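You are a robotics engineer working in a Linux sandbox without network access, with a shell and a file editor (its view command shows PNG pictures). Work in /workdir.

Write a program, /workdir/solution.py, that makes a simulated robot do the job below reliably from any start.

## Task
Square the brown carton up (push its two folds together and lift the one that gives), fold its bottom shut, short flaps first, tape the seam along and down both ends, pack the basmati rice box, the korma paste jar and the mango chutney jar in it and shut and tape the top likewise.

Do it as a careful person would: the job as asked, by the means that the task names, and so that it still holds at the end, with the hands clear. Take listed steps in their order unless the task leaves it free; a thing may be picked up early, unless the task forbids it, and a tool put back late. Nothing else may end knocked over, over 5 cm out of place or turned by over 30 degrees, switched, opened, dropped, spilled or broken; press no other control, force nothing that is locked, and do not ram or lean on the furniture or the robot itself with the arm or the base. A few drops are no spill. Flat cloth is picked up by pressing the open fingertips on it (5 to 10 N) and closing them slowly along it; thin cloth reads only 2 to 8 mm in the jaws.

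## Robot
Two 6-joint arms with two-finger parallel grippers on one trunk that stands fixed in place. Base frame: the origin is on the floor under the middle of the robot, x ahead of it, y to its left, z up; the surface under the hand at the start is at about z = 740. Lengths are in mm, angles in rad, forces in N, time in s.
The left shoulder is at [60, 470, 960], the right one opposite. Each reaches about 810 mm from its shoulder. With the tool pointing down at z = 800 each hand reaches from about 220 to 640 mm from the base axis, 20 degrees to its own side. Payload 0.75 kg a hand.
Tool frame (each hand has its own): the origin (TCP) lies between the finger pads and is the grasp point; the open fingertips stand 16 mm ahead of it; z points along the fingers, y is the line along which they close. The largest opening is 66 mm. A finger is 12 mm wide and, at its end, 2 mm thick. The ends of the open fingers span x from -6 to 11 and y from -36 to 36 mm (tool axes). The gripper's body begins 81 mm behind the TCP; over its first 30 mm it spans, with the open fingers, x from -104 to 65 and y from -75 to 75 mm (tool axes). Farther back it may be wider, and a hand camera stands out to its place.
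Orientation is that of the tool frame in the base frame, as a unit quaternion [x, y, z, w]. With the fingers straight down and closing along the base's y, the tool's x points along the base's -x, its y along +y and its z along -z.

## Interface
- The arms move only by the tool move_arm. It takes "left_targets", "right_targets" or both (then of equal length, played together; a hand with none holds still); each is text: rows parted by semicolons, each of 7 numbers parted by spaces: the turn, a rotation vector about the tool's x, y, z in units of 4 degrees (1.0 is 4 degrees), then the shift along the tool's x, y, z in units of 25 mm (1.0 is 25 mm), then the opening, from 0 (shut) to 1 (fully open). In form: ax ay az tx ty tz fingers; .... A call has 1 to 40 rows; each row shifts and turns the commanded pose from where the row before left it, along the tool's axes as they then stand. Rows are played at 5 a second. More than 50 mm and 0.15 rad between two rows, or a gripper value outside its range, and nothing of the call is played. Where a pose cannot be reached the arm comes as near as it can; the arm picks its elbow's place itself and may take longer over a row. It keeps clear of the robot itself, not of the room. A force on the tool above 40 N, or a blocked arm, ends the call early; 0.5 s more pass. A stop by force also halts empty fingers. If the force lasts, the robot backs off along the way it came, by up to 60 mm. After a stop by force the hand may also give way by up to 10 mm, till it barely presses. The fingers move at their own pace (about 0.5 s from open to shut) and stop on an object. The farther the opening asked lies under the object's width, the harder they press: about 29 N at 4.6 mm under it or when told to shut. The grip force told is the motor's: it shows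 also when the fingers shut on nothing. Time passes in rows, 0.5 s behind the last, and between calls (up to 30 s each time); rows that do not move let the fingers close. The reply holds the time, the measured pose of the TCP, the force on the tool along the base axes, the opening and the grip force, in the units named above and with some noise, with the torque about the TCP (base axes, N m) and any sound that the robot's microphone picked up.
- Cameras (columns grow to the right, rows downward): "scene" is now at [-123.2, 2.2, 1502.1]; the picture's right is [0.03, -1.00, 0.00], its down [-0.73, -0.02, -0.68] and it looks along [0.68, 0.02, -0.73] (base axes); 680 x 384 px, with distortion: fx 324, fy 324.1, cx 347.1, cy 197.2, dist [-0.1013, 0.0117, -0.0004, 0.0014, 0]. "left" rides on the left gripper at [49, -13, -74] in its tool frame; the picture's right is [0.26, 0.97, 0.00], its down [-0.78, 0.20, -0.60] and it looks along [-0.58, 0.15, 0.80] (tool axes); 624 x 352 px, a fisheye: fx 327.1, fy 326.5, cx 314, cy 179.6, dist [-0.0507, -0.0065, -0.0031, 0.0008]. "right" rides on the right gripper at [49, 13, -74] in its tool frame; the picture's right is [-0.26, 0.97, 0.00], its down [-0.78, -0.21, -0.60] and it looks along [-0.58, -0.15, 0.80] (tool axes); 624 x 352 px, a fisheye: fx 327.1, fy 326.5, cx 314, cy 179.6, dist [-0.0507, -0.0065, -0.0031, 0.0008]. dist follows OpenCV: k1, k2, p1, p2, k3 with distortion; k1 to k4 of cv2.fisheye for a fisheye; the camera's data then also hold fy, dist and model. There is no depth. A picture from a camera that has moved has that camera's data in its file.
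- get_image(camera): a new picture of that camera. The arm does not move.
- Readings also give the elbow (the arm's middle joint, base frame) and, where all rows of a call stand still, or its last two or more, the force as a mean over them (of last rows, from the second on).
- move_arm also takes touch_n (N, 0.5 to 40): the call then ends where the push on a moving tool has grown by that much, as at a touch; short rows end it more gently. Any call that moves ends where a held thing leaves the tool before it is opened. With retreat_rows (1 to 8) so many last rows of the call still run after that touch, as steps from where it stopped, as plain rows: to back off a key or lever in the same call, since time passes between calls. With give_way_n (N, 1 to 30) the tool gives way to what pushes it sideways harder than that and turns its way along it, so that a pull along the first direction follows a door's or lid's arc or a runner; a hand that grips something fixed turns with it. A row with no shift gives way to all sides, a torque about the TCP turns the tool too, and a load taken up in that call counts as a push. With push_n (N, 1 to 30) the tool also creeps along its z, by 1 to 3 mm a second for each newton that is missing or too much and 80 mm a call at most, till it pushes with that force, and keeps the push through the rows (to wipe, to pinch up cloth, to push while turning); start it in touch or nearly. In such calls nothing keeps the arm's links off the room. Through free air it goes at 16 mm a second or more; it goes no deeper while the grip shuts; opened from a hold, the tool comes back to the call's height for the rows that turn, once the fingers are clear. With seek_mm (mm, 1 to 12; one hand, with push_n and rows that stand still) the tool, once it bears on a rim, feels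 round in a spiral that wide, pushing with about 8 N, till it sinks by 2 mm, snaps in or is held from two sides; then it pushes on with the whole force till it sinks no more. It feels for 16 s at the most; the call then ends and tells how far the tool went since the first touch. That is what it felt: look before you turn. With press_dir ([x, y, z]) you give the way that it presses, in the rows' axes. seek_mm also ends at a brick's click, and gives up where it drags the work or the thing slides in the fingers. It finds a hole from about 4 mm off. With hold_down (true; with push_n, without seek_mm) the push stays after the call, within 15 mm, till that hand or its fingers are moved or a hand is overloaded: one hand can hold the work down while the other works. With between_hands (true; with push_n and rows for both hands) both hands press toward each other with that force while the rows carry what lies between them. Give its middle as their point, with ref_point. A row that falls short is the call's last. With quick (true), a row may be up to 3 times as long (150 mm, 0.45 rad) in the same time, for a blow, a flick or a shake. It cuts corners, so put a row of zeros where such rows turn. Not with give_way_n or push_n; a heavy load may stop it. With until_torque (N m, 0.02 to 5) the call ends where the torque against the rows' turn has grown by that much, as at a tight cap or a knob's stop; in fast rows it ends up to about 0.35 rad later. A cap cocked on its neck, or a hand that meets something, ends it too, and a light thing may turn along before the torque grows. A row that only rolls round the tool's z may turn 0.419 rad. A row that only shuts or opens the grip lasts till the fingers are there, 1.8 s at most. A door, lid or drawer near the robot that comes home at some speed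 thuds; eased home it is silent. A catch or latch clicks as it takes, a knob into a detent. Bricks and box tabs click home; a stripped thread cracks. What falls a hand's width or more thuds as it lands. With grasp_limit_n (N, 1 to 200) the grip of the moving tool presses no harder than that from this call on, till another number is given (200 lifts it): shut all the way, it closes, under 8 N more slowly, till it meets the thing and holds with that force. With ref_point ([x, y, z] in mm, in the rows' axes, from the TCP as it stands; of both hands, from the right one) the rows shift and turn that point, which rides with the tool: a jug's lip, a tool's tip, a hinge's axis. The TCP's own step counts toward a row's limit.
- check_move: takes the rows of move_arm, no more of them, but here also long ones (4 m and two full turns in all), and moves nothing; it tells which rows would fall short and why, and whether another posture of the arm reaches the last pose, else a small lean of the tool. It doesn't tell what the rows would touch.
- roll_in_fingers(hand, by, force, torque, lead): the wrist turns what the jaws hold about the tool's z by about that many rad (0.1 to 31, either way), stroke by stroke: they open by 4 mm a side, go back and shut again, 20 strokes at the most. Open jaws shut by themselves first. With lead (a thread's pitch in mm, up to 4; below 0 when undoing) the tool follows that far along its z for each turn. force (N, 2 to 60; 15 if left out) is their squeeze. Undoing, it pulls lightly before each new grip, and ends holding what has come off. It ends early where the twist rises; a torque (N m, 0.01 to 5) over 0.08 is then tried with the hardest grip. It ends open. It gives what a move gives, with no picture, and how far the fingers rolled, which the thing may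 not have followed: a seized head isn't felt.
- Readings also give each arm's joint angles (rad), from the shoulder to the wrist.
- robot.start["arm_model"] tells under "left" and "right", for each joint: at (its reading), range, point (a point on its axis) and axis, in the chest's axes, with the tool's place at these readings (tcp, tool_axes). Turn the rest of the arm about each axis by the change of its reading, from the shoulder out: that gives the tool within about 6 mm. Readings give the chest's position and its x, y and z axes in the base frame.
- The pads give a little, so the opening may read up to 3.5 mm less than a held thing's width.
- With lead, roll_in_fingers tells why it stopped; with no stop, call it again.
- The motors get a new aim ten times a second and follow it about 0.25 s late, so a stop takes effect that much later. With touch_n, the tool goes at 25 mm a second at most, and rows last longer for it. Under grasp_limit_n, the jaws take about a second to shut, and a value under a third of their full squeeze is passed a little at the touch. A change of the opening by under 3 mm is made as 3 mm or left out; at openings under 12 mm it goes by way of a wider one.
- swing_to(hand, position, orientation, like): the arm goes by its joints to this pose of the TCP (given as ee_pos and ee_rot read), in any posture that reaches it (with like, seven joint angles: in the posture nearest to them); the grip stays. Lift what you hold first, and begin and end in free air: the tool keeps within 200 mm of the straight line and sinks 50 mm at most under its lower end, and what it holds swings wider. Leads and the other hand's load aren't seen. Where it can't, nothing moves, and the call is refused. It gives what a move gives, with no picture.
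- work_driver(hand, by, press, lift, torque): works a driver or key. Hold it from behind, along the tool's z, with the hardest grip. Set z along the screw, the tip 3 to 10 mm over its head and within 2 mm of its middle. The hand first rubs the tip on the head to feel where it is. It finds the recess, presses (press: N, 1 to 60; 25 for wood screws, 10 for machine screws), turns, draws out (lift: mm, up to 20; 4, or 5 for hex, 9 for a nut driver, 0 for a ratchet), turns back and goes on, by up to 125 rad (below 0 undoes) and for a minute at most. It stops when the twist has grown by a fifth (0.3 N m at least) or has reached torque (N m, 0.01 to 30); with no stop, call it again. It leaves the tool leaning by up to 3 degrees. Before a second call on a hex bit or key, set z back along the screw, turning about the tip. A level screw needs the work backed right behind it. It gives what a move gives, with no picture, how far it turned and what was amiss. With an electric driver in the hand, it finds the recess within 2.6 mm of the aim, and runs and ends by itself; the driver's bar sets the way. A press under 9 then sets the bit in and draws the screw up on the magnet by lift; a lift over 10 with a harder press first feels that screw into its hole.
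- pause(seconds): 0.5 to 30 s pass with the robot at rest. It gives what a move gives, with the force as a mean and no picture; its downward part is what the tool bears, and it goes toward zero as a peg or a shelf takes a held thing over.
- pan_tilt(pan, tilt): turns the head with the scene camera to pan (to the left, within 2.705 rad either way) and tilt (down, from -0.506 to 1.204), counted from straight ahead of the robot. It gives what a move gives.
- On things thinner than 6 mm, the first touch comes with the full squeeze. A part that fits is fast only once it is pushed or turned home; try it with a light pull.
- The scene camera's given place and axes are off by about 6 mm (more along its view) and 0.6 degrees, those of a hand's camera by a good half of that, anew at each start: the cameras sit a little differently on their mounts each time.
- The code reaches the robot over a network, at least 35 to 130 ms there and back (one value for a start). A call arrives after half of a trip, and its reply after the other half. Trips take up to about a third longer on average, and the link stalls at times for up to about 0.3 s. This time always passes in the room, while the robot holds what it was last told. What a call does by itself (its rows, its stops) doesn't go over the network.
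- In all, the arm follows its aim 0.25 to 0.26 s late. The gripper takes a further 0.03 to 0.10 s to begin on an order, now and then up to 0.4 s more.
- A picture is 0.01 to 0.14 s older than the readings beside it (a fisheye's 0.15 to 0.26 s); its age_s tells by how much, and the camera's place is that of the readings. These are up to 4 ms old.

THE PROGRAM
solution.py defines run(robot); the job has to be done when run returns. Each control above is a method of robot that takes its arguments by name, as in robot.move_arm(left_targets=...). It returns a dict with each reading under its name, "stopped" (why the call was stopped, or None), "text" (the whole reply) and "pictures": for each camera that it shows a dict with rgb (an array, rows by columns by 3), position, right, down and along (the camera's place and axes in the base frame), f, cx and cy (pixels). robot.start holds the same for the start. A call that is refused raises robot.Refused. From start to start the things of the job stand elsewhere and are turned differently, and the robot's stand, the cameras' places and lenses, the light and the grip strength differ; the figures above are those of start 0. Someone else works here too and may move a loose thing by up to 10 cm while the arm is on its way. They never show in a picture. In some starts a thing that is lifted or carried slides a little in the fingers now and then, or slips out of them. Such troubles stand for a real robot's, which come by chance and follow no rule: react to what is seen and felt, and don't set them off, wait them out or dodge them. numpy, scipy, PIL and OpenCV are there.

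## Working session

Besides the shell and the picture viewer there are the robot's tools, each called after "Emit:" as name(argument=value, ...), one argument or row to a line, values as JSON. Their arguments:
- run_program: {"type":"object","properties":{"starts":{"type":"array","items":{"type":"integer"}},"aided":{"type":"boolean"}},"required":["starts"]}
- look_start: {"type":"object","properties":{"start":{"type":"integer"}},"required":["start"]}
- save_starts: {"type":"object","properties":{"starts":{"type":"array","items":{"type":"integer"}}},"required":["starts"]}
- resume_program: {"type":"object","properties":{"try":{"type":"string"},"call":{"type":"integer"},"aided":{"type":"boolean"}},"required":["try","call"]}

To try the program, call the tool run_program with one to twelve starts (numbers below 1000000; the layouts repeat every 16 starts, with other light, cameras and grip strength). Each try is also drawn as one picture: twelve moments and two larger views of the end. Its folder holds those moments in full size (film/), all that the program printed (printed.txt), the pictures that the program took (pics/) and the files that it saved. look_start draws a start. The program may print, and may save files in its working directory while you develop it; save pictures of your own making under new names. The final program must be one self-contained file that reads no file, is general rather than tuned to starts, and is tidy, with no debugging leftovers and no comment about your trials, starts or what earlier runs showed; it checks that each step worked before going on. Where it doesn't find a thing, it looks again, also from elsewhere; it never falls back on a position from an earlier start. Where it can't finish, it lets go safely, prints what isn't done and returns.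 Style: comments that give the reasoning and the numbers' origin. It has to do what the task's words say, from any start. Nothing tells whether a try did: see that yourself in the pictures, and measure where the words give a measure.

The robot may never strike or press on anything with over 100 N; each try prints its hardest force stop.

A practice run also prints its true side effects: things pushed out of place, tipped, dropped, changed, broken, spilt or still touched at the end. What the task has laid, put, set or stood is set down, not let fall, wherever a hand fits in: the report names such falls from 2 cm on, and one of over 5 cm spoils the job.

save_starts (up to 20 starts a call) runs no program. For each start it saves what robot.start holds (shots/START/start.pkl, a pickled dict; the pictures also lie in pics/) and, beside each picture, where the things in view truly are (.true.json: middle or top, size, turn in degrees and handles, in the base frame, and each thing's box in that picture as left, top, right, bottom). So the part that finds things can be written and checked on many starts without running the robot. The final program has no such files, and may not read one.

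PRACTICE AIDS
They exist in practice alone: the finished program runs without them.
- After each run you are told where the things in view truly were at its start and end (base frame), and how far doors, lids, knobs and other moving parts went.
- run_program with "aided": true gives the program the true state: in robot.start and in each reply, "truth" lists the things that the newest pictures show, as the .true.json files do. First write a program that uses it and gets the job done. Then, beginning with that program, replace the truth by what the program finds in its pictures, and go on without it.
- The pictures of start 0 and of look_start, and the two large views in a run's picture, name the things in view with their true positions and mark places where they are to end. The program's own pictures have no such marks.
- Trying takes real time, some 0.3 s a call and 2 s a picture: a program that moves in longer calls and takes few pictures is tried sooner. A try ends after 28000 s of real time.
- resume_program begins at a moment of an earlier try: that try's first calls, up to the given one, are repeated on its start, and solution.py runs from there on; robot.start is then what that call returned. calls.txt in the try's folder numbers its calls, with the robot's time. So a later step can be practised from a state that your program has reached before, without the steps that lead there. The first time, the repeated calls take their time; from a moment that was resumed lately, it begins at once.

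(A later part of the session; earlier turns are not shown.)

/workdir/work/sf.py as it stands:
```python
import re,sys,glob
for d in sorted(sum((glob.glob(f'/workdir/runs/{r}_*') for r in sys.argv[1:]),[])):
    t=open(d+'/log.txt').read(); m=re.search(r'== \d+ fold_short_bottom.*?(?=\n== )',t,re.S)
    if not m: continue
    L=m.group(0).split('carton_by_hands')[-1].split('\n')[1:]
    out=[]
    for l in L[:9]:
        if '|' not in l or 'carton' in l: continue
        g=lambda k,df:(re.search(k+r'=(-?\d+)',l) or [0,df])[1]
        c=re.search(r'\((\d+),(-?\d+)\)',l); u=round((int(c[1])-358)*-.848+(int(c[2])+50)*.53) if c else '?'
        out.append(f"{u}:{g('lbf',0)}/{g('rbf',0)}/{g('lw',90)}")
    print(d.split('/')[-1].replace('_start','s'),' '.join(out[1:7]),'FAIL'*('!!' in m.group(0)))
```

Emit:
run_program(
  starts=[73,76,77,64,43,56],
  aided=true,
)

```text
start 73: the program ran to its end; ended at 522 s after 252 calls; force stops 1, the hardest at 40 N; side effects: none; picture: runs/149_start73/film.png
truly, at the start (base frame, mm): basmati rice box middle [588.0, 188.0, 773.0], turned -128.0 degrees; brown carton inside top [424.0, -82.0, 818.0], turned -109.0 degrees; korma paste jar middle [471.0, 200.0, 773.0], turned 116.0 degrees; mango chutney jar middle [387.0, 139.0, 773.0], turned -82.0 degrees; lid middle [387.0, 139.0, 802.0], turned -82.0 degrees; lid middle [471.0, 200.0, 802.0], turned 116.0 degrees; brown carton back bottom flap middle [333.0, -209.0, 751.0], turned to 0.0 degrees (shut 90.0, open 0.0); brown carton front bottom flap middle [382.0, -67.0, 742.0], turned to 0.0 degrees (shut 90.0, open 0.0); brown carton left bottom flap middle [398.0, -35.0, 748.0], turned to 0.0 degrees (shut 90.0, open 0.0); brown carton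 back wall middle [417.0, -238.0, 751.0], turned to 178.0 degrees (shut 90.0, open 0.0); brown carton left wall middle [478.0, -63.0, 748.0], turned to 2.0 degrees (shut 90.0, open 0.0); brown carton back top flap middle [501.0, -267.0, 751.0], turned to 0.0 degrees (shut 90.0, open 0.0); gold star middle [445.0, 395.0, 777.0], turned -90.0 degrees; brown carton front top flap middle [550.0, -126.0, 742.0], turned to 0.0 degrees (shut 90.0, open 0.0); brown carton left top flap middle [558.0, -91.0, 748.0], turned to 0.0 degrees (shut 90.0, open 0.0); wooden bead middle [380.0, 456.0, 752.0], turned 90.0 degrees
truly, at the end (base frame, mm): brown carton middle [314.0, -110.0, 866.0], turned -29.0 degrees; basmati rice box middle [284.0, 233.0, 773.0], turned 91.0 degrees; brown carton inside top [351.0, -43.0, 911.0], turned -29.0 degrees; korma paste jar middle [500.0, 234.0, 773.0], turned 121.0 degrees; mango chutney jar middle [367.0, 222.0, 773.0], turned -83.0 degrees; wooden bead middle [380.0, 456.0, 752.0], turned 90.0 degrees; wooden bead middle [380.0, 518.0, 752.0], turned 90.0 degrees; gold star middle [445.0, 395.0, 777.0], turned -90.0 degrees; red tape gun middle [447.0, -453.0, 769.0], turned 15.0 degrees; wooden bead middle [380.0, 580.0, 752.0], turned 90.0 degrees; wooden bead middle [442.0, 487.0, 752.0], turned 90.0 degrees; wooden bead middle [442.0, 549.0, 752.0], turned 90.0 degrees; lid middle [367.0, 222.0, 802.0], turned -83.0 degrees; white candle middle [532.0, 468.0, 773.0], turned 90.0 degrees; white candle middle [532.0, 513.0, 773.0], turned 90.0 degrees; red candle middle [532.0, 423.0, 773.0], turned 90.0 degrees
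truly, parts that move: brown carton back bottom flap turns from 90 (shut) to 0 (open) degrees: 0 at the start, -3.5 to 90.6 on the way, 48.6 at the end; brown carton front bottom flap turns from 90 (shut) to 0 (open) degrees: 0 at the start, -0.4 to 90.6 on the way, 48.6 at the end; brown carton left bottom flap turns from 90 (shut) to 0 (open) degrees: 0 at the start, 0 to 154.6 on the way, 93.8 at the end; brown carton back wall turns from 90 (shut) to 0 (open) degrees: 178 at the start, 45 to 178 on the way, 89.4 at the end; brown carton left wall turns from 90 (shut) to 0 (open) degrees: 2 at the start, 2 to 135 on the way, 90.6 at the end; brown carton back top flap turns from 90 (shut) to 0 (open) degrees: 0 at the start, -1.6 to 7.1 on the way, -0 at the end; brown carton front top flap turns from 90 (shut) to 0 (open) degrees: 0 at the start, -2.8 to 3.1 on the way, 1.8 at the end; brown carton left top flap turns from 90 (shut) to 0 (open) degrees: 0 at the start, -0.3 to 0 on the way, -0.3 at the end

start 76: the program ran to its end; ended at 347 s after 166 calls; force stops 0; side effects: none; picture: runs/149_start76/film.png
truly, at the start (base frame, mm): brown carton middle [445.0, -205.0, 742.0], turned -90.0 degrees; basmati rice box middle [308.0, 101.0, 773.0], turned 82.0 degrees; brown carton inside top [400.0, -205.0, 818.0], turned -90.0 degrees; korma paste jar middle [505.0, 160.0, 773.0], turned 32.0 degrees; mango chutney jar middle [455.0, 0.0, 773.0], turned -84.0 degrees; lid middle [455.0, 0.0, 802.0], turned -84.0 degrees; lid middle [505.0, 160.0, 802.0], turned 32.0 degrees; brown carton left bottom flap middle [360.0, -170.0, 748.0], turned to 0.0 degrees (shut 90.0, open 0.0); brown carton front bottom flap middle [356.0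, -205.0, 742.0], turned to 0.0 degrees (shut 90.0, open 0.0); gold star middle [445.0, 245.0, 777.0], turned -90.0 degrees; brown carton left wall middle [445.0, -170.0, 748.0], turned to 2.0 degrees (shut 90.0, open 0.0); brown carton back bottom flap middle [356.0, -355.0, 751.0], turned to 0.0 degrees (shut 90.0, open 0.0); wooden bead middle [380.0, 306.0, 752.0], turned 90.0 degrees; brown carton back wall middle [445.0, -355.0, 751.0], turned to 178.0 degrees (shut 90.0, open 0.0); brown carton left top flap middle [530.0, -170.0, 748.0], turned to 0.0 degrees (shut 90.0, open 0.0); brown carton front top flap middle [534.0, -205.0, 742.0], turned to 0.0 degrees (shut 90.0, open 0.0)
truly, at the end (base frame, mm): brown carton middle [307.0, -124.0, 866.0], turned -27.0 degrees; basmati rice box middle [324.0, 242.0, 773.0], turned 135.0 degrees; brown carton inside top [343.0, -56.0, 911.0], turned -27.0 degrees; korma paste jar middle [505.0, 160.0, 773.0], turned 32.0 degrees; mango chutney jar middle [296.0, 365.0, 773.0], turned -3.0 degrees; lid middle [296.0, 365.0, 802.0], turned -3.0 degrees; wooden bead middle [380.0, 430.0, 752.0], turned 90.0 degrees; wooden bead middle [380.0, 368.0, 752.0], turned 90.0 degrees; wooden bead middle [442.0, 399.0, 752.0], turned 90.0 degrees; wooden bead middle [380.0, 306.0, 752.0], turned 90.0 degrees; wooden bead middle [442.0, 337.0, 752.0], turned 90.0 degrees; red tape gun middle [454.0, -621.0, 769.0], turned 10.0 degrees; red candle middle [532.0, 408.0, 773.0], turned 90.0 degrees; red tree stand middle [485.0, 610.0, 855.0], turned -90.0 degrees; white candle middle [532.0, 363.0, 773.0], turned 90.0 degrees; gold star middle [445.0, 245.0, 777.0], turned -90.0 degrees
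truly, parts that move: brown carton left bottom flap turns from 90 (shut) to 0 (open) degrees: 0 at the start, -1 to 149.8 on the way, 91.1 at the end; brown carton front bottom flap turns from 90 (shut) to 0 (open) degrees: 0 at the start, -2.2 to 90.3 on the way, 48.2 at the end; brown carton left wall turns from 90 (shut) to 0 (open) degrees: 2 at the start, 2 to 135 on the way, 89.8 at the end; brown carton back bottom flap turns from 90 (shut) to 0 (open) degrees: 0 at the start, -3.8 to 90.3 on the way, 48.4 at the end; brown carton back wall turns from 90 (shut) to 0 (open) degrees: 178 at the start, 45 to 178 on the way, 90.2 at the end; brown carton left top flap turns from 90 (shut) to 0 (open) degrees: 0 at the start, -2 to 0 on the way, -1.2 at the end; brown carton front top flap turns from 90 (shut) to 0 (open) degrees: 0 at the start, -1.8 to 2.5 on the way, 1.9 at the end; brown carton back top flap turns from 90 (shut) to 0 (open) degrees: 0 at the start, -0.2 to 9.7 on the way, 0.6 at the end

start 77: the program ran to its end; ended at 390 s after 187 calls; force stops 1, the hardest at 50 N; side effects: none; picture: runs/149_start77/film.png
truly, at the start (base frame, mm): brown carton middle [445.0, -55.0, 742.0], turned -90.0 degrees; basmati rice box middle [524.0, 259.0, 773.0], turned -13.0 degrees; brown carton inside top [400.0, -55.0, 818.0], turned -90.0 degrees; korma paste jar middle [334.0, 209.0, 773.0], turned 10.0 degrees; mango chutney jar middle [411.0, 149.0, 773.0], turned 101.0 degrees; brown carton left bottom flap middle [360.0, -20.0, 748.0], turned to 0.0 degrees (shut 90.0, open 0.0); brown carton front bottom flap middle [356.0, -55.0, 742.0], turned to 0.0 degrees (shut 90.0, open 0.0); brown carton left wall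 middle [445.0, -20.0, 748.0], turned to 2.0 degrees (shut 90.0, open 0.0); lid middle [334.0, 209.0, 802.0], turned 10.0 degrees; lid middle [411.0, 149.0, 802.0], turned 101.0 degrees; gold star middle [445.0, 395.0, 777.0], turned -90.0 degrees; brown carton back bottom flap middle [356.0, -205.0, 751.0], turned to 0.0 degrees (shut 90.0, open 0.0); brown carton back wall middle [445.0, -205.0, 751.0], turned to 178.0 degrees (shut 90.0, open 0.0); red candle middle [532.0, 423.0, 773.0], turned 90.0 degrees; brown carton left top flap middle [530.0, -20.0, 748.0], turned to 0.0 degrees (shut 90.0, open 0.0); brown carton front top flap middle [534.0, -55.0, 742.0], turned to 0.0 degrees (shut 90.0, open 0.0)
truly, at the end (base frame, mm): brown carton middle [292.0, -94.0, 866.0], turned -37.0 degrees; basmati rice box middle [524.0, 259.0, 773.0], turned -13.0 degrees; korma paste jar middle [334.0, 209.0, 773.0], turned 10.0 degrees; mango chutney jar middle [416.0, 310.0, 773.0], turned 117.0 degrees; wooden bead middle [380.0, 456.0, 752.0], turned 90.0 degrees; wooden bead middle [380.0, 518.0, 752.0], turned 90.0 degrees; lid middle [416.0, 310.0, 802.0], turned 117.0 degrees; gold star middle [445.0, 395.0, 777.0], turned -90.0 degrees; wooden bead middle [380.0, 580.0, 752.0], turned 90.0 degrees; wooden bead middle [442.0, 487.0, 752.0], turned 90.0 degrees; red tape gun middle [454.0, -471.0, 769.0], turned 10.0 degrees; wooden bead middle [442.0, 549.0, 752.0], turned 90.0 degrees; lid middle [334.0, 209.0, 802.0], turned 10.0 degrees; white candle middle [532.0, 468.0, 773.0], turned 90.0 degrees; white candle middle [532.0, 513.0, 773.0], turned 90.0 degrees; red candle middle [532.0, 423.0, 773.0], turned 90.0 degrees
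truly, parts that move: brown carton left bottom flap turns from 90 (shut) to 0 (open) degrees: 0 at the start, -0.3 to 135.5 on the way, 86.9 at the end; brown carton front bottom flap turns from 90 (shut) to 0 (open) degrees: 0 at the start, -2.1 to 90.3 on the way, 47.9 at the end; brown carton left wall turns from 90 (shut) to 0 (open) degrees: 2 at the start, 2 to 135 on the way, 89.8 at the end; brown carton back bottom flap turns from 90 (shut) to 0 (open) degrees: 0 at the start, -2.7 to 90.3 on the way, 48 at the end; brown carton back wall turns from 90 (shut) to 0 (open) degrees: 178 at the start, 45 to 178 on the way, 90.2 at the end; brown carton left top flap turns from 90 (shut) to 0 (open) degrees: 0 at the start, -1.4 to 0.7 on the way, -1.1 at the end; brown carton front top flap turns from 90 (shut) to 0 (open) degrees: 0 at the start, -1.9 to 3.2 on the way, 1.5 at the end; brown carton back top flap turns from 90 (shut) to 0 (open) degrees: 0 at the start, -0.1 to 17.8 on the way, 4.6 at the end

start 64: the program ran to its end; ended at 510 s after 244 calls; force stops 0; side effects: none; picture: runs/149_start64/film.png
truly, at the start (base frame, mm): basmati rice box middle [599.0, 146.0, 773.0], turned 169.0 degrees; brown carton inside top [360.0, -138.0, 818.0], turned -99.0 degrees; korma paste jar middle [384.0, 104.0, 773.0], turned -155.0 degrees; mango chutney jar middle [480.0, 38.0, 773.0], turned 110.0 degrees; brown carton back wall middle [380.0, -293.0, 751.0], turned to 178.0 degrees (shut 90.0, open 0.0); brown carton back top flap middle [468.0, -308.0, 751.0], turned to 0.0 degrees (shut 90.0, open 0.0); brown carton back bottom flap middle [293.0, -279.0, 751.0], turned to 0.0 degrees (shut 90.0, open 0.0); lid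 middle [384.0, 104.0, 802.0], turned -155.0 degrees; brown carton left wall middle [410.0, -111.0, 748.0], turned to 2.0 degrees (shut 90.0, open 0.0); brown carton front top flap middle [492.0, -160.0, 742.0], turned to 0.0 degrees (shut 90.0, open 0.0); brown carton front bottom flap middle [317.0, -131.0, 742.0], turned to 0.0 degrees (shut 90.0, open 0.0); brown carton left top flap middle [494.0, -125.0, 748.0], turned to 0.0 degrees (shut 90.0, open 0.0); brown carton left bottom flap middle [326.0, -97.0, 748.0], turned to 0.0 degrees (shut 90.0, open 0.0); lid middle [480.0, 38.0, 802.0], turned 110.0 degrees; carton leaflet middle [699.0, -169.0, 873.0], turned -84.0 degrees; red tape gun middle [438.0, -523.0, 769.0], turned 1.0 degrees
truly, at the end (base frame, mm): brown carton middle [305.0, -112.0, 866.0], turned -30.0 degrees; basmati rice box middle [283.0, 229.0, 773.0], turned 90.0 degrees; brown carton inside top [343.0, -45.0, 911.0], turned -30.0 degrees; korma paste jar middle [364.0, 223.0, 773.0], turned -144.0 degrees; mango chutney jar middle [477.0, 182.0, 773.0], turned 126.0 degrees; wooden bead middle [380.0, 480.0, 752.0], turned 90.0 degrees; wooden bead middle [380.0, 418.0, 752.0], turned 90.0 degrees; wooden bead middle [380.0, 356.0, 752.0], turned 90.0 degrees; wooden bead middle [442.0, 449.0, 752.0], turned 90.0 degrees; red tape gun middle [438.0, -523.0, 769.0], turned 1.0 degrees; wooden bead middle [442.0, 387.0, 752.0], turned 90.0 degrees; lid middle [364.0, 223.0, 802.0], turned -144.0 degrees; gold star middle [445.0, 295.0, 777.0], turned -90.0 degrees; red candle middle [532.0, 458.0, 773.0], turned 90.0 degrees; white candle middle [532.0, 413.0, 773.0], turned 90.0 degrees; white candle middle [532.0, 368.0, 773.0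], turned 90.0 degrees
truly, parts that move: brown carton back wall turns from 90 (shut) to 0 (open) degrees: 178 at the start, 45 to 178 on the way, 90.2 at the end; brown carton back top flap turns from 90 (shut) to 0 (open) degrees: 0 at the start, -1.8 to 7.7 on the way, -0 at the end; brown carton back bottom flap turns from 90 (shut) to 0 (open) degrees: 0 at the start, -2.5 to 90.6 on the way, 48.3 at the end; brown carton left wall turns from 90 (shut) to 0 (open) degrees: 2 at the start, 2 to 135 on the way, 89.8 at the end; brown carton front top flap turns from 90 (shut) to 0 (open) degrees: 0 at the start, -1.5 to 2.8 on the way, 1.5 at the end; brown carton front bottom flap turns from 90 (shut) to 0 (open) degrees: 0 at the start, -0.4 to 90.6 on the way, 48.4 at the end; brown carton left top flap turns from 90 (shut) to 0 (open) degrees: 0 at the start, -0.7 to 0 on the way, -0.7 at the end; brown carton left bottom flap turns from 90 (shut) to 0 (open) degrees: 0 at the start, 0 to 153.9 on the way, 93.3 at the end

start 43: the program ran to its end; ended at 464 s after 218 calls; force stops 1, the hardest at 40 N; side effects: none; picture: runs/149_start43/film.png
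truly, at the start (base frame, mm): brown carton middle [362.0, -162.0, 742.0], turned -69.0 degrees; basmati rice box middle [507.0, 96.0, 773.0], turned 36.0 degrees; brown carton inside top [320.0, -178.0, 818.0], turned -69.0 degrees; korma paste jar middle [386.0, 29.0, 773.0], turned -58.0 degrees; mango chutney jar middle [531.0, 242.0, 773.0], turned -148.0 degrees; lid middle [386.0, 29.0, 802.0], turned -58.0 degrees; lid middle [531.0, 242.0, 802.0], turned -148.0 degrees; gold star middle [445.0, 295.0, 777.0], turned -90.0 degrees; brown carton left bottom flap middle [270.0, -159.0, 748.0], turned to 0.0 degrees (shut 90.0, open 0.0); brown carton left wall middle [349.0, -129.0, 748.0], turned to 2.0 degrees (shut 90.0, open 0.0); brown carton front bottom flap middle [279.0, -194.0, 742.0], turned to 0.0 degrees (shut 90.0, open 0.0); wooden bead middle [380.0, 356.0, 752.0], turned 90.0 degrees; brown carton left top flap middle [429.0, -99.0, 748.0], turned to 0.0 degrees (shut 90.0, open 0.0); red candle middle [532.0, 323.0, 773.0], turned 90.0 degrees; wooden bead middle [442.0, 387.0, 752.0], turned 90.0 degrees; brown carton front top flap middle [445.0, -130.0, 742.0], turned to 0.0 degrees (shut 90.0, open 0.0)
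truly, at the end (base frame, mm): brown carton middle [313.0, -107.0, 866.0], turned -30.0 degrees; basmati rice box middle [289.0, 243.0, 773.0], turned -89.0 degrees; korma paste jar middle [371.0, 229.0, 773.0], turned -50.0 degrees; mango chutney jar middle [531.0, 242.0, 773.0], turned -148.0 degrees; wooden bead middle [380.0, 480.0, 752.0], turned 90.0 degrees; wooden bead middle [380.0, 418.0, 752.0], turned 90.0 degrees; wooden bead middle [380.0, 356.0, 752.0], turned 90.0 degrees; wooden bead middle [442.0, 449.0, 752.0], turned 90.0 degrees; wooden bead middle [442.0, 387.0, 752.0], turned 90.0 degrees; lid middle [371.0, 229.0, 802.0], turned -50.0 degrees; red tape gun middle [486.0, -541.0, 769.0], turned -6.0 degrees; gold star middle [445.0, 295.0, 777.0], turned -90.0 degrees; red candle middle [532.0, 458.0, 773.0], turned 90.0 degrees; white candle middle [532.0, 413.0, 773.0], turned 90.0 degrees; white candle middle [532.0, 368.0, 773.0], turned 90.0 degrees; red tree stand middle [485.0, 660.0, 855.0], turned -90.0 degrees
truly, parts that move: brown carton left bottom flap turns from 90 (shut) to 0 (open) degrees: 0 at the start, 0 to 154.1 on the way, 93.3 at the end; brown carton left wall turns from 90 (shut) to 0 (open) degrees: 2 at the start, 2 to 135 on the way, 89.3 at the end; brown carton front bottom flap turns from 90 (shut) to 0 (open) degrees: 0 at the start, -1.2 to 90.6 on the way, 48.4 at the end; brown carton left top flap turns from 90 (shut) to 0 (open) degrees: 0 at the start, -0.4 to 0 on the way, -0.4 at the end; brown carton front top flap turns from 90 (shut) to 0 (open) degrees: 0 at the start, -2.9 to 8.7 on the way, 1.7 at the end; brown carton back bottom flap turns from 90 (shut) to 0 (open) degrees: 0 at the start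, -3.1 to 90.6 on the way, 48.3 at the end; brown carton back wall turns from 90 (shut) to 0 (open) degrees: 178 at the start, 45 to 178 on the way, 90.7 at the end; brown carton back top flap turns from 90 (shut) to 0 (open) degrees: 0 at the start, -0.3 to 8.7 on the way, -0.1 at the end

start 56: the program ran to its end; ended at 427 s after 222 calls; force stops 0; side effects: none; picture: runs/149_start56/film.png
truly, at the start (base frame, mm): basmati rice box middle [599.0, 126.0, 773.0], turned 9.0 degrees; brown carton inside top [396.0, -111.0, 818.0], turned -117.0 degrees; korma paste jar middle [477.0, 81.0, 773.0], turned 10.0 degrees; mango chutney jar middle [314.0, 87.0, 773.0], turned -32.0 degrees; lid middle [314.0, 87.0, 802.0], turned -32.0 degrees; lid middle [477.0, 81.0, 802.0], turned 10.0 degrees; brown carton back bottom flap middle [288.0, -224.0, 751.0], turned to 0.0 degrees (shut 90.0, open 0.0); brown carton front bottom flap middle [357.0, -90.0, 742.0], turned to 0.0 degrees (shut 90.0, open 0.0); brown carton left bottom flap middle [376.0, -61.0, 748.0], turned to 0.0 degrees (shut 90.0, open 0.0); brown carton back wall middle [367.0, -264.0, 751.0], turned to 178.0 degrees (shut 90.0, open 0.0); brown carton left wall middle [452.0, -100.0, 748.0], turned to 2.0 degrees (shut 90.0, open 0.0); gold star middle [445.0, 295.0, 777.0], turned -90.0 degrees; brown carton back top flap middle [446.0, -305.0, 751.0], turned to 0.0 degrees (shut 90.0, open 0.0); brown carton front top flap middle [515.0, -172.0, 742.0], turned to 0.0 degrees (shut 90.0, open 0.0); brown carton left top flap middle [527.0, -139.0, 748.0], turned to 0.0 degrees (shut 90.0, open 0.0); wooden bead middle [380.0, 356.0, 752.0], turned 90.0 degrees
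truly, at the end (base frame, mm): brown carton middle [314.0, -128.0, 866.0], turned -29.0 degrees; basmati rice box middle [292.0, 227.0, 773.0], turned -90.0 degrees; brown carton inside top [352.0, -61.0, 911.0], turned -29.0 degrees; korma paste jar middle [494.0, 187.0, 773.0], turned 15.0 degrees; mango chutney jar middle [377.0, 218.0, 773.0], turned -19.0 degrees; wooden bead middle [380.0, 480.0, 752.0], turned 90.0 degrees; wooden bead middle [380.0, 418.0, 752.0], turned 90.0 degrees; wooden bead middle [380.0, 356.0, 752.0], turned 90.0 degrees; wooden bead middle [442.0, 449.0, 752.0], turned 90.0 degrees; red tape gun middle [438.0, -500.0, 769.0], turned 15.0 degrees; wooden bead middle [442.0, 387.0, 752.0], turned 90.0 degrees; lid middle [377.0, 218.0, 802.0], turned -19.0 degrees; gold star middle [445.0, 295.0, 777.0], turned -90.0 degrees; red candle middle [532.0, 458.0, 773.0], turned 90.0 degrees; white candle middle [532.0, 413.0, 773.0], turned 90.0 degrees; white candle middle [532.0, 368.0, 773.0], turned 90.0 degrees
truly, parts that move: brown carton back bottom flap turns from 90 (shut) to 0 (open) degrees: 0 at the start, -2.6 to 90.3 on the way, 48 at the end; brown carton front bottom flap turns from 90 (shut) to 0 (open) degrees: 0 at the start, -0.5 to 90.4 on the way, 48.2 at the end; brown carton left bottom flap turns from 90 (shut) to 0 (open) degrees: 0 at the start, -0.1 to 155.5 on the way, 94.4 at the end; brown carton back wall turns from 90 (shut) to 0 (open) degrees: 178 at the start, 45 to 178 on the way, 89.5 at the end; brown carton left wall turns from 90 (shut) to 0 (open) degrees: 2 at the start, 2 to 135 on the way, 90.5 at the end; brown carton back top flap turns from 90 (shut) to 0 (open) degrees: 0 at the start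, -0.6 to 11.8 on the way, -0.6 at the end; brown carton front top flap turns from 90 (shut) to 0 (open) degrees: 0 at the start, -0.9 to 2.6 on the way, 1.6 at the end; brown carton left top flap turns from 90 (shut) to 0 (open) degrees: 0 at the start, -3.4 to 0 on the way, -1.2 at the end
```

```bash
cd /workdir && ./st && sed -i 's/out\[1:4\]+out\[6:\]/out[1:7]/' work/sf.py && python3 work/sf.py 149
```

```text
## 149_start43 1:calibrate 2:room 3:room 4:fetch 5:open_up 6:stand_up 7:short 8:long 9:short 10:long enough 
!! [160] row 13 (left hand):  40 N :: fold_short_bottom:1803
!! [180] row 14 (left hand): the arm was blocked :: fold_long_bottom:1818
## 149_start56 1:calibrate 2:room 3:room 4:room 5:fetch 6:fetch 7:fetch 8:open_up 9:stand_up 10:short 11:long enough 
## 149_start64 1:calibrate 2:room 3:room 4:room 5:fetch 6:fetch 7:open_up 8:stand_up 9:short 10:long 11:short 12:long enough 
!! [187] row 13 (right hand): the arm was blocked :: fold_short_bottom:1803
!! [206] row 13 (left hand): the arm was blocked :: fold_long_bottom:1818
## 149_start73 1:calibrate 2:room 3:room 4:fetch 5:room 6:fetch 7:fetch 8:open_up 9:stand_up 10:short 11:long 12:short 13:long enough 
!! [204] row 9 (right hand):  40 N :: fold_short_bottom:1803
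!! [214] row 14 (left hand): the arm was blocked (hand on something outside) :: fold_long_bottom:1818
## 149_start76 1:calibrate 2:room 3:room 4:fetch 5:open_up 6:stand_up 7:short 8:long enough 
## 149_start77 1:calibrate 2:room 3:fetch 4:open_up 5:stand_up 6:short 7:short 8:short 9:long enough 
!! [140] row 12 (right hand): the arm was blocked (hand on the other arm) :: fold_short_bottom:1803
!! [147] an arm fell short of its way :: play:290 < swing:333 < come:378 < pinch_short_flaps:1705 < square:1729 < fold_short_bottom:1771
149s43 3:7/55/91 -20:45/65/87 -17:66/88/87 -10:148/102/87 -6:100/102/87 FAIL
149s56 -1:3/54/92 -5:67/56/87 2:114/112/93 -2:156/150/95 -5:94/0/90 -5:94/0/90 
149s64 11:6/53/90 -12:45/66/87 -10:122/0/89 3:149/111/87 7:108/111/87 FAIL
149s73 4:7/61/91 -13:51/67/87 -13:126/0/89 -14:146/97/91 -14:81/97/91 FAIL
149s76 6:5/53/90 4:68/53/86 11:115/112/93 8:148/150/94 6:0/0/89 6:0/0/89 
149s77 2:4/60/92 -18:41/68/87 -21:56/66/87 3:75/60/87 17:76/51/87 FAIL
```

```bash
cd /workdir && wc -l src/*.py && grep -n "^    def \|^class \|^def " src/e_job.py
```

```text
   105 src/a_head.py
   286 src/b_arms.py
    43 src/c_model.py
    81 src/d1_camera.py
   109 src/d1_check.py
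   267 src/d2_things.py
   143 src/d3_carton.py
   131 src/d4_eyes.py
   989 src/e_job.py
  2154 total
18:def both(make):
22:def on_flap(hand, frame, outward, half, hinge, angle, radius, lean, camera, gap=6, aside=0):
29:def on_short_flap(hand, frame, stance, angle, radius, lean, push=0, camera=-135, **more):
36:def on_long_flap(hand, frame, stance, angle, radius=60, gap=6, up=0):
43:def pinching(frame, point, pitch, swung=0):
49:class Job:
52:    def __init__(self, robot):
64:    def expect(self, **changes):
67:    def look(self, lost=False):
71:    def look_past_hands(self, **changes):
75:    def calibrate(self):
78:    def confirm(self):
83:    def to_do(self):
88:    def next_step(self):
120:    def work(self):
126:    def go_on(self, lost):
141:    def count(self, name):
146:    def put_back(self):
155:    def stand_back(self):
177:    def grip_on(name, good):
185:    def pick(self, name):
217:    def put(self, foot, height, over, aside=np.zeros(3)):
241:    def in_carton(self, point):
244:    def right_good(self):
263:    def tip_up(self, name, edge, way):
287:    def off_the_work(self, points):
294:    def too_far(self, name):
298:    def in_the_way(self, name):
305:    def parking(self, name, room):
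325:    def make_room(self):
349:    def pack(self):
364:    def at_folds(frame, shear=0, push=0, gap=0, up=0, jaws=13):
382:    def land_at_folds(self, frame, hands, **hold):
392:    def through(self, offsets, *ways, **options):
395:    def drag(self, frame, place, spots):
420:    def fetch(self):
428:    def span(self):
432:    def close_in(self, frame, hold):
454:    def open_up(self):
482:    def stand_up(self):
516:    def pinch_short_flaps(self):
551:    def steer(self, poses):
562:    def square(self):
580:    def let_crease_set(self):
584:    def catch_up(self, frame):
596:    def fold_short_bottom(self):
643:    def fold_long_bottom(self):
658:    def splay(self):
677:    def fold_top(self):
705:    def take_gun(self, gun):
730:    def put_gun_back(self):
741:    def tidy_gun(self):
750:    def gun_pose(self, frame, u, w, z, tilt):
756:    def gun_in_reach(self, frame, pose):
759:    def roller_at(self, frame):
763:    def roll(self, frame, u=0, w=0, z=0, tilt=0, yaw=0, push=0, step=5, rest=0):
774:    def roller_on_end(self, frame, end, push):
787:    def press_on_end(self, frame, end, push):
794:    def roll_on_end(self, frame, end, push, height):
802:    def tape_up_right_end(self, frame, top):
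831:    def tape_along_top(self, frame, top, *stops):
838:    def tape_down_left_end(self, frame, top):
857:    def hold_seam(self, top):
875:    def tape(self):
898:    def note_tape(self):
903:    def taping_step(self):
910:    def take_by_the_ends(self, w, z):
935:    def slide_home(self, mm=14, degrees=4):
949:    def tip_over(self):
958:    def set_upright(self):
983:def run(robot):
```

```bash
cd /workdir && diff bak/src147/e_job.py src/e_job.py; python3 work/sf.py 136 148 149
```

```text
145a146,154
>     def put_back(self):
>         arms = self.arms
>         if self.gun_rest and arms.holds("right"):
>             # Drawn straight up, the gun pulls any tape that it has laid across its blade.
>             arms.glide({"right": arms.raised("right", TABLE + 400)}, step=12)
>             self.put_gun_back()
>         if self.good_rest and arms.holds("left"):
>             self.put(*self.good_rest, TABLE + 280)
> 
147c156
<         """Puts back what the hands carry, lets go of the carton and takes the arms home."""
---
>         """Puts back what the hands carry, at a second try if need be, lets go of the carton and takes the arms home."""
149,156c158,160
<         with suppress(Setback):
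<             if self.gun_rest and arms.holds("right"):
<                 # Drawn straight up, the gun pulls any tape that it has laid across its blade.
<                 arms.glide({"right": arms.raised("right", TABLE + 400)}, step=12)
<                 self.put_gun_back()
<         with suppress(Setback):
<             if self.good_rest and arms.holds("left"):
<                 self.put(*self.good_rest, TABLE + 280)
---
>         for _ in range(2):
>             with suppress(Setback):
>                 self.put_back()
192c196
<             # The hand's camera errs as the hand's readings do, so what it sees is right for the hand.
---
>             # Hand and camera share whatever error the calibration has left, so it drops out.
217a222,223
>         if self.in_carton(foot.p):
>             self.confirm()
227a234,235
>         if arms.measured("left").p[2] > foot.p[2] + height + 22:
>             raise Setback(f"the {self.handled} bears on something before it is down")
591,592c599,600
<         So the left hand presses it on the table, while the outer one of the right fingers pushes
<         the right flap far enough in to keep it square.
---
>         So the left hand presses it on the table, while the outer one of the right fingers pushes the right
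>         flap far enough in to keep it square. Then the left hand does the same, with the right one as its stop.
601c609
<         aside = frame.local(arms.aim["right"].p)[1]
---
>         aside = {h: frame.local(arms.aim[h].p)[1] for h in HANDS}
603,604c611,612
<         def way(hand, *stages, **more):
<             return [on_short_flap(hand, frame, BOTTOM_UP, *stage, **more) for stage in stages]
---
>         def way(hand, *stages, turned=45, **more):
>             return [on_short_flap(hand, frame, BOTTOM_UP, *stage, camera=90 * SIDE[hand] - turned, **more) for stage in stages]
606c614
<         def by_outer_finger(*stages):
---
>         def by_outer_finger(hand, *stages):
608,610c616,618
<             for jaws, *stage in stages:
<                 pose, = way("right", stage, gap=3, aside=np.interp(stage[0], (40, 95), (aside, 0)) * frame.w)
<                 inward = pose.axes[:, 1] * np.sign(pose.axes[:, 1] @ frame.u)
---
>             for jaws, turned, *stage in stages:
>                 pose, = way(hand, stage, turned=turned, gap=3, aside=np.interp(stage[0], (40, 95), (aside[hand], 0)) * frame.w)
>                 inward = pose.axes[:, 1] * np.sign(pose.axes[:, 1] @ frame.u) * -SIDE[hand]
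624,626c632,633
<             arms.glide({"right": by_outer_finger((14, 8, 56, 2, 3, -90), (32, 20, 58, 8, 4.5, -90),
<                                                  (50, 40, 58, 15, 4.5, -95), (50, 55, 57, 20, 3.5, -105))},
<                        step=7, spin=4, rest=1)
---
>             stages = (14, 0, 8, 56, 2, 3), (32, 0, 20, 58, 8, 4.5), (50, 5, 40, 58, 15, 4.5), (50, 15, 55, 57, 20, 3.5)
>             arms.glide({"right": by_outer_finger("right", *stages)}, step=7, spin=4, rest=1)
628,635c635,637
<             arms.let_go({"left": 0.6})
<             arms.glide({"left": arms.raised("left", high)}, step=14)
<             # Once it is let go, the right flap's spring pushes the light carton some 25 mm toward the left hand.
<             arms.come({"left": way("left", (0, 64, 20), gap=48)[0]}, high)
<             arms.glide({"left": way("left", *self.FOLD_IN)}, step=7, rest=1)
<             arms.glide({"left": way("left", *self.FOLD_DOWN, (100, 57, 20)),
<                         "right": by_outer_finger((48, 77, 57, 20, 1, -122), (30, 95, 57, 20), (0, 100, 57, 20))},
<                        step=7, spin=4, rest=2)
---
>             arms.glide({"left": by_outer_finger("left", *stages)}, step=7, spin=4, rest=1)
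>             arms.glide({h: by_outer_finger(h, (48, 32, 77, 57, 20, 1), (30, 45, 95, 57, 20), (0, 45, 100, 57, 20))
>                         for h in HANDS}, step=7, spin=4, rest=2)
898a901
>         self.tries["tape"] = self.tries["tidy_gun"] = 0
984c987
<     except (GiveUp, Setback) as reason:
---
>     except Exception as reason:     # whatever it is, the hands must not be left holding anything
136s43 7:7/54/91 27:4/44/88 37:0/37/85 37:0/37/85 37:0/37/85 9:57/44/83 
136s44 4:3/57/91 22:2/53/87 22:0/53/87 22:0/53/87 22:0/53/87 13:62/54/86 
136s50 4:3/47/89 23:2/39/85 28:0/35/84 27:0/35/84 27:0/35/84 14:61/39/84 
136s53 7:5/57/88 24:0/50/86 24:0/50/86 24:0/50/86 25:0/50/86 18:60/51/85 
136s57 4:5/59/89 20:2/55/87 20:0/55/87 20:0/55/87 20:0/55/87 13:61/55/86 
136s58 5:6/58/89 24:3/48/87 30:0/45/86 30:0/45/86 30:0/45/86 16:63/48/85 
136s61 6:5/56/90 23:2/51/87 23:0/51/87 24:0/51/87 23:0/51/87 18:60/51/85 
136s62 6:8/56/90 25:4/45/87 36:0/41/85 36:0/41/85 36:0/41/85 18:62/45/85 
136s63 10:5/59/89 27:0/55/86 27:0/55/86 27:0/55/86 27:0/55/86 19:62/56/86 
136s64 13:6/55/90 33:4/44/86 45:0/33/85 45:0/33/85 45:0/33/85 21:60/44/84 
136s67 6:6/57/90 24:2/48/86 25:0/48/86 25:0/48/86 25:0/48/86 16:61/50/85 
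136s68 2:4/51/91 22:3/43/87 26:0/39/85 26:0/39/85 26:0/39/85 13:62/43/85 
148s69 7:6/55/89 27:4/45/86 38:0/38/84 38:0/38/84 39:0/38/84 17:62/45/84 
148s71 7:2/56/90 21:0/56/87 21:0/56/87 21:0/56/87 21:0/56/87 13:59/56/86 
148s72 1:3/58/90 15:0/54/86 15:0/54/86 15:0/54/86 15:0/54/86 9:60/55/85 
148s73 6:9/56/90 24:5/45/88 44:0/34/84 44:0/34/84 48:9/30/84 43:19/32/84 FAIL
148s74 6:9/55/90 23:4/44/85 42:0/32/83 42:0/32/83 42:0/32/83 12:61/46/85 
148s75 2:6/54/92 21:4/46/89 27:0/41/87 28:0/41/87 28:0/41/87 13:61/45/84 
148s76 6:3/44/97 25:4/38/85 43:0/23/82 43:0/23/82 44:6/23/82 45:20/21/84 FAIL
148s77 9:6/52/90 31:2/41/87 45:0/30/86 45:0/30/86 45:0/30/86 14:59/44/83 FAIL
148s78 7:6/56/90 26:3/47/87 32:0/43/85 32:0/43/85 32:0/43/85 18:61/47/84 
148s79 5:3/60/92 20:0/56/87 20:0/56/87 20:0/56/87 21:0/56/87 12:59/56/86 
148s80 9:4/58/90 27:2/50/86 27:0/50/86 27:0/50/86 27:0/50/86 20:60/51/85 
149s43 3:7/55/91 -20:45/65/87 -17:66/88/87 -10:148/102/87 -6:100/102/87 FAIL
149s56 -1:3/54/92 -5:67/56/87 2:114/112/93 -2:156/150/95 -5:94/0/90 -5:94/0/90 
149s64 11:6/53/90 -12:45/66/87 -10:122/0/89 3:149/111/87 7:108/111/87 FAIL
149s73 4:7/61/91 -13:51/67/87 -13:126/0/89 -14:146/97/91 -14:81/97/91 FAIL
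149s76 6:5/53/90 4:68/53/86 11:115/112/93 8:148/150/94 6:0/0/89 6:0/0/89 
149s77 2:4/60/92 -18:41/68/87 -21:56/66/87 3:75/60/87 17:76/51/87 FAIL
```

```bash
cd /workdir && sed -n 1,176p src/e_job.py
```

```text
# ------------------------------------------------------------------------------------------------
# The job
# ------------------------------------------------------------------------------------------------

# Where the carton is worked on. Only near this place and turn do both hands reach all its flaps
# and the tape gun both its end walls. The table's edge may be as far out as x = 300.
WORK = Frame((358, -50), 58)
LYING_AT = Frame((415, -85), 0)
STANDING_AT = Frame((352, -50), 0)
# What the carton and the left fingers sweep: while it lies, and while it is turned over.
SWEPT = ([LYING_AT.at(u, w, 0) for u in (-300, 135) for w in (-127, 127)] + [LYING_AT.at(240, 0, 0)]
         + [WORK.at(u, w, 0) for u in (-120, 120) for w in (-90, 170)])

MOST_TRIES = 8


def both(make):
    return {hand: make(hand, SIDE[hand]) for hand in HANDS}


def on_flap(hand, frame, outward, half, hinge, angle, radius, lean, camera, gap=6, aside=0):
    """Fingertips gap mm outside a flap that stands at an angle, radius mm from its hinge."""
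    tip = (frame.c + outward * (half - radius * sin(angle) + gap * cos(angle))
           + Z * (hinge + radius * cos(angle) + gap * sin(angle)) + aside)
    return fingers_at(hand, tip, outward, lean, camera)


def on_short_flap(hand, frame, stance, angle, radius, lean, push=0, camera=-135, **more):
    """Only turned by 45 degrees does the gripper fit between the long flaps."""
    outward = SIDE[hand] * frame.u
    pose = on_flap(hand, frame, outward, HALF_LONG, HINGE[stance] - SHORT_DROP, angle, radius, lean, camera, **more)
    return pose.shifted(overreach(hand, pose.p, -push * outward))


def on_long_flap(hand, frame, stance, angle, radius=60, gap=6, up=0):
    s = SIDE[hand]
    tip = frame.at(s * 18, s * (HALF_SHORT - radius * sin(angle) + gap * cos(angle)),
                   HINGE[stance] + radius * cos(angle) + gap * sin(angle) + up)
    return fingers_at(hand, tip, s * unit(WORK.u + 0.8 * WORK.w), 30, 180)


def pinching(frame, point, pitch, swung=0):
    """Jaws that close on a flap whose hinge runs along u, the fingers pitched down from w."""
    fingers = frame.w * cos(pitch) - Z * sin(pitch)
    return Pose(point, tool_axes(fingers, np.cross(frame.u, fingers)) @ turn(Y, swung))


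class Job:
    """Chooses each step from what the eyes see, so a step that has failed comes up again by itself."""

    def __init__(self, robot):
        self.arms = Arms(robot)
        self.eyes = Eyes(self.arms)
        self.carton = self.expected = Carton(LYING, Frame((420, -150), 0), 2, (0,) * 8)
        self.goods, self.parked, self.packed, self.taped = {}, {}, [], []
        self.handled, self.astray = None, {}       # the good that the left hand is at; where it lost others
        self.lying_at = LYING_AT
        self.good_rest = self.gun_rest = None      # where the thing in a hand goes back to
        self.gun_home, self.gun_moved = None, False
        self.roller = ROLLER
        self.tries = Counter()

    def expect(self, **changes):
        self.expected = self.expected._replace(**changes)

    def look(self, lost=False):
        self.carton = self.expected = self.eyes.carton(self.expected, self.carton, lost)
        return self.carton.frame

    def look_past_hands(self, **changes):
        self.carton = self.expected = self.eyes.carton_by_hands(self.carton._replace(**changes))
        return self.carton.frame

    def calibrate(self):
        self.eyes.calibrate(self.carton)

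    def confirm(self):
        """Just before the hands touch: nobody has moved the carton since their ways were planned."""
        if not self.eyes.carton_by_hands(self.carton, 110).frame.near(self.carton.frame, 14, 6):
            raise Setback("the carton has been moved")

    def to_do(self):
        jobs = [("tape the bottom", BOTTOM_UP in self.taped), *((f"pack the {name}", name in self.packed) for name in GOODS),
                ("tape the top", UPRIGHT in self.taped), ("put the tape gun back", not self.gun_moved)]
        return [job for job, done in jobs if not done]

    def next_step(self):
        carton = self.carton
        bottom, top = carton.flaps[:4], carton.flaps[4:]
        if not self.arms.offsets["left"].any() and self.tries["calibrate"] < 2:
            return self.calibrate
        if self.gun_moved:
            return self.tidy_gun
        if self.astray:
            return self.right_good
        if carton.stance == LYING:
            if carton.shear > 17:
                return self.stand_up
            self.goods = self.eyes.goods(GOODS, self.goods)
            if any(map(self.in_the_way, GOODS)):
                return self.make_room
            # The right hand needs 395 mm between the front wall's middle and the tape gun.
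            self.lying_at = Frame((LYING_AT.c[0], max(LYING_AT.c[1], self.eyes.gun().c[1] + 395)), 0)
            return self.open_up if carton.frame.near(self.lying_at, 22, 7) else self.fetch
        if BOTTOM_UP not in self.taped:
            jammed = max(bottom[2:]) < 25 and self.tries["fold_long_bottom"] >= self.tries["fold_short_bottom"]
            if min(bottom[:2]) < 55 or jammed:
                return self.fold_short_bottom
            return self.fold_long_bottom if min(bottom[2:]) < 25 else self.taping_step()
        if carton.stance != UPRIGHT:
            return self.tip_over if carton.stance == BOTTOM_UP else self.set_upright
        if not self.packed and max(top) > -14 and self.tries["splay"] < 2:
            return self.splay
        self.goods = self.eyes.goods([name for name in GOODS if name not in self.packed], self.goods)
        if self.goods:
            return self.make_room if any(map(self.in_the_way, self.goods)) else self.pack
        return self.fold_top if min(top[2:]) < 22 else self.taping_step()

    def work(self):
        self.arms.call("pan_tilt", pan=-0.04, tilt=0.88)
        for hand in HANDS:
            self.arms.put_at(hand, HOME[hand])
        self.go_on(lost=True)

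    def go_on(self, lost):
        while self.to_do():
            name = "look"
            try:
                self.look(lost)
                step = self.next_step()
                name, lost = step.__name__, False
                self.count(name)
                step()
            except Setback as setback:
                print(f"{name}: {setback}")
                self.count("setback")
                self.stand_back()
                lost = True

    def count(self, name):
        self.tries[name] += 1
        if self.tries[name] > MOST_TRIES * (2 if name == "setback" else 1):
            raise GiveUp(f"too many tries at {name.replace('_', ' ')}")

    def put_back(self):
        arms = self.arms
        if self.gun_rest and arms.holds("right"):
            # Drawn straight up, the gun pulls any tape that it has laid across its blade.
            arms.glide({"right": arms.raised("right", TABLE + 400)}, step=12)
            self.put_gun_back()
        if self.good_rest and arms.holds("left"):
            self.put(*self.good_rest, TABLE + 280)

    def stand_back(self):
        """Puts back what the hands carry, at a second try if need be, lets go of the carton and takes the arms home."""
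        arms = self.arms
        for _ in range(2):
            with suppress(Setback):
                self.put_back()
        if self.handled:
            self.astray[self.handled] = level(arms.measured("left").p)
        self.handled = self.good_rest = self.gun_rest = None
        for hand in HANDS:
            with suppress(Setback):
                if arms.holds(hand):
                    arms.let_go({hand: min(1, (arms.width(hand) + 18) / OPENING)})
            with suppress(Setback):
                arms.glide({hand: arms.raised(hand, TABLE + 300)}, step=14)
        for hand in HANDS:
            with suppress(Setback):
                arms.put_at(hand, HOME[hand])

    # --- goods ---------------------------------------------------------------------------------

    @staticmethod
```

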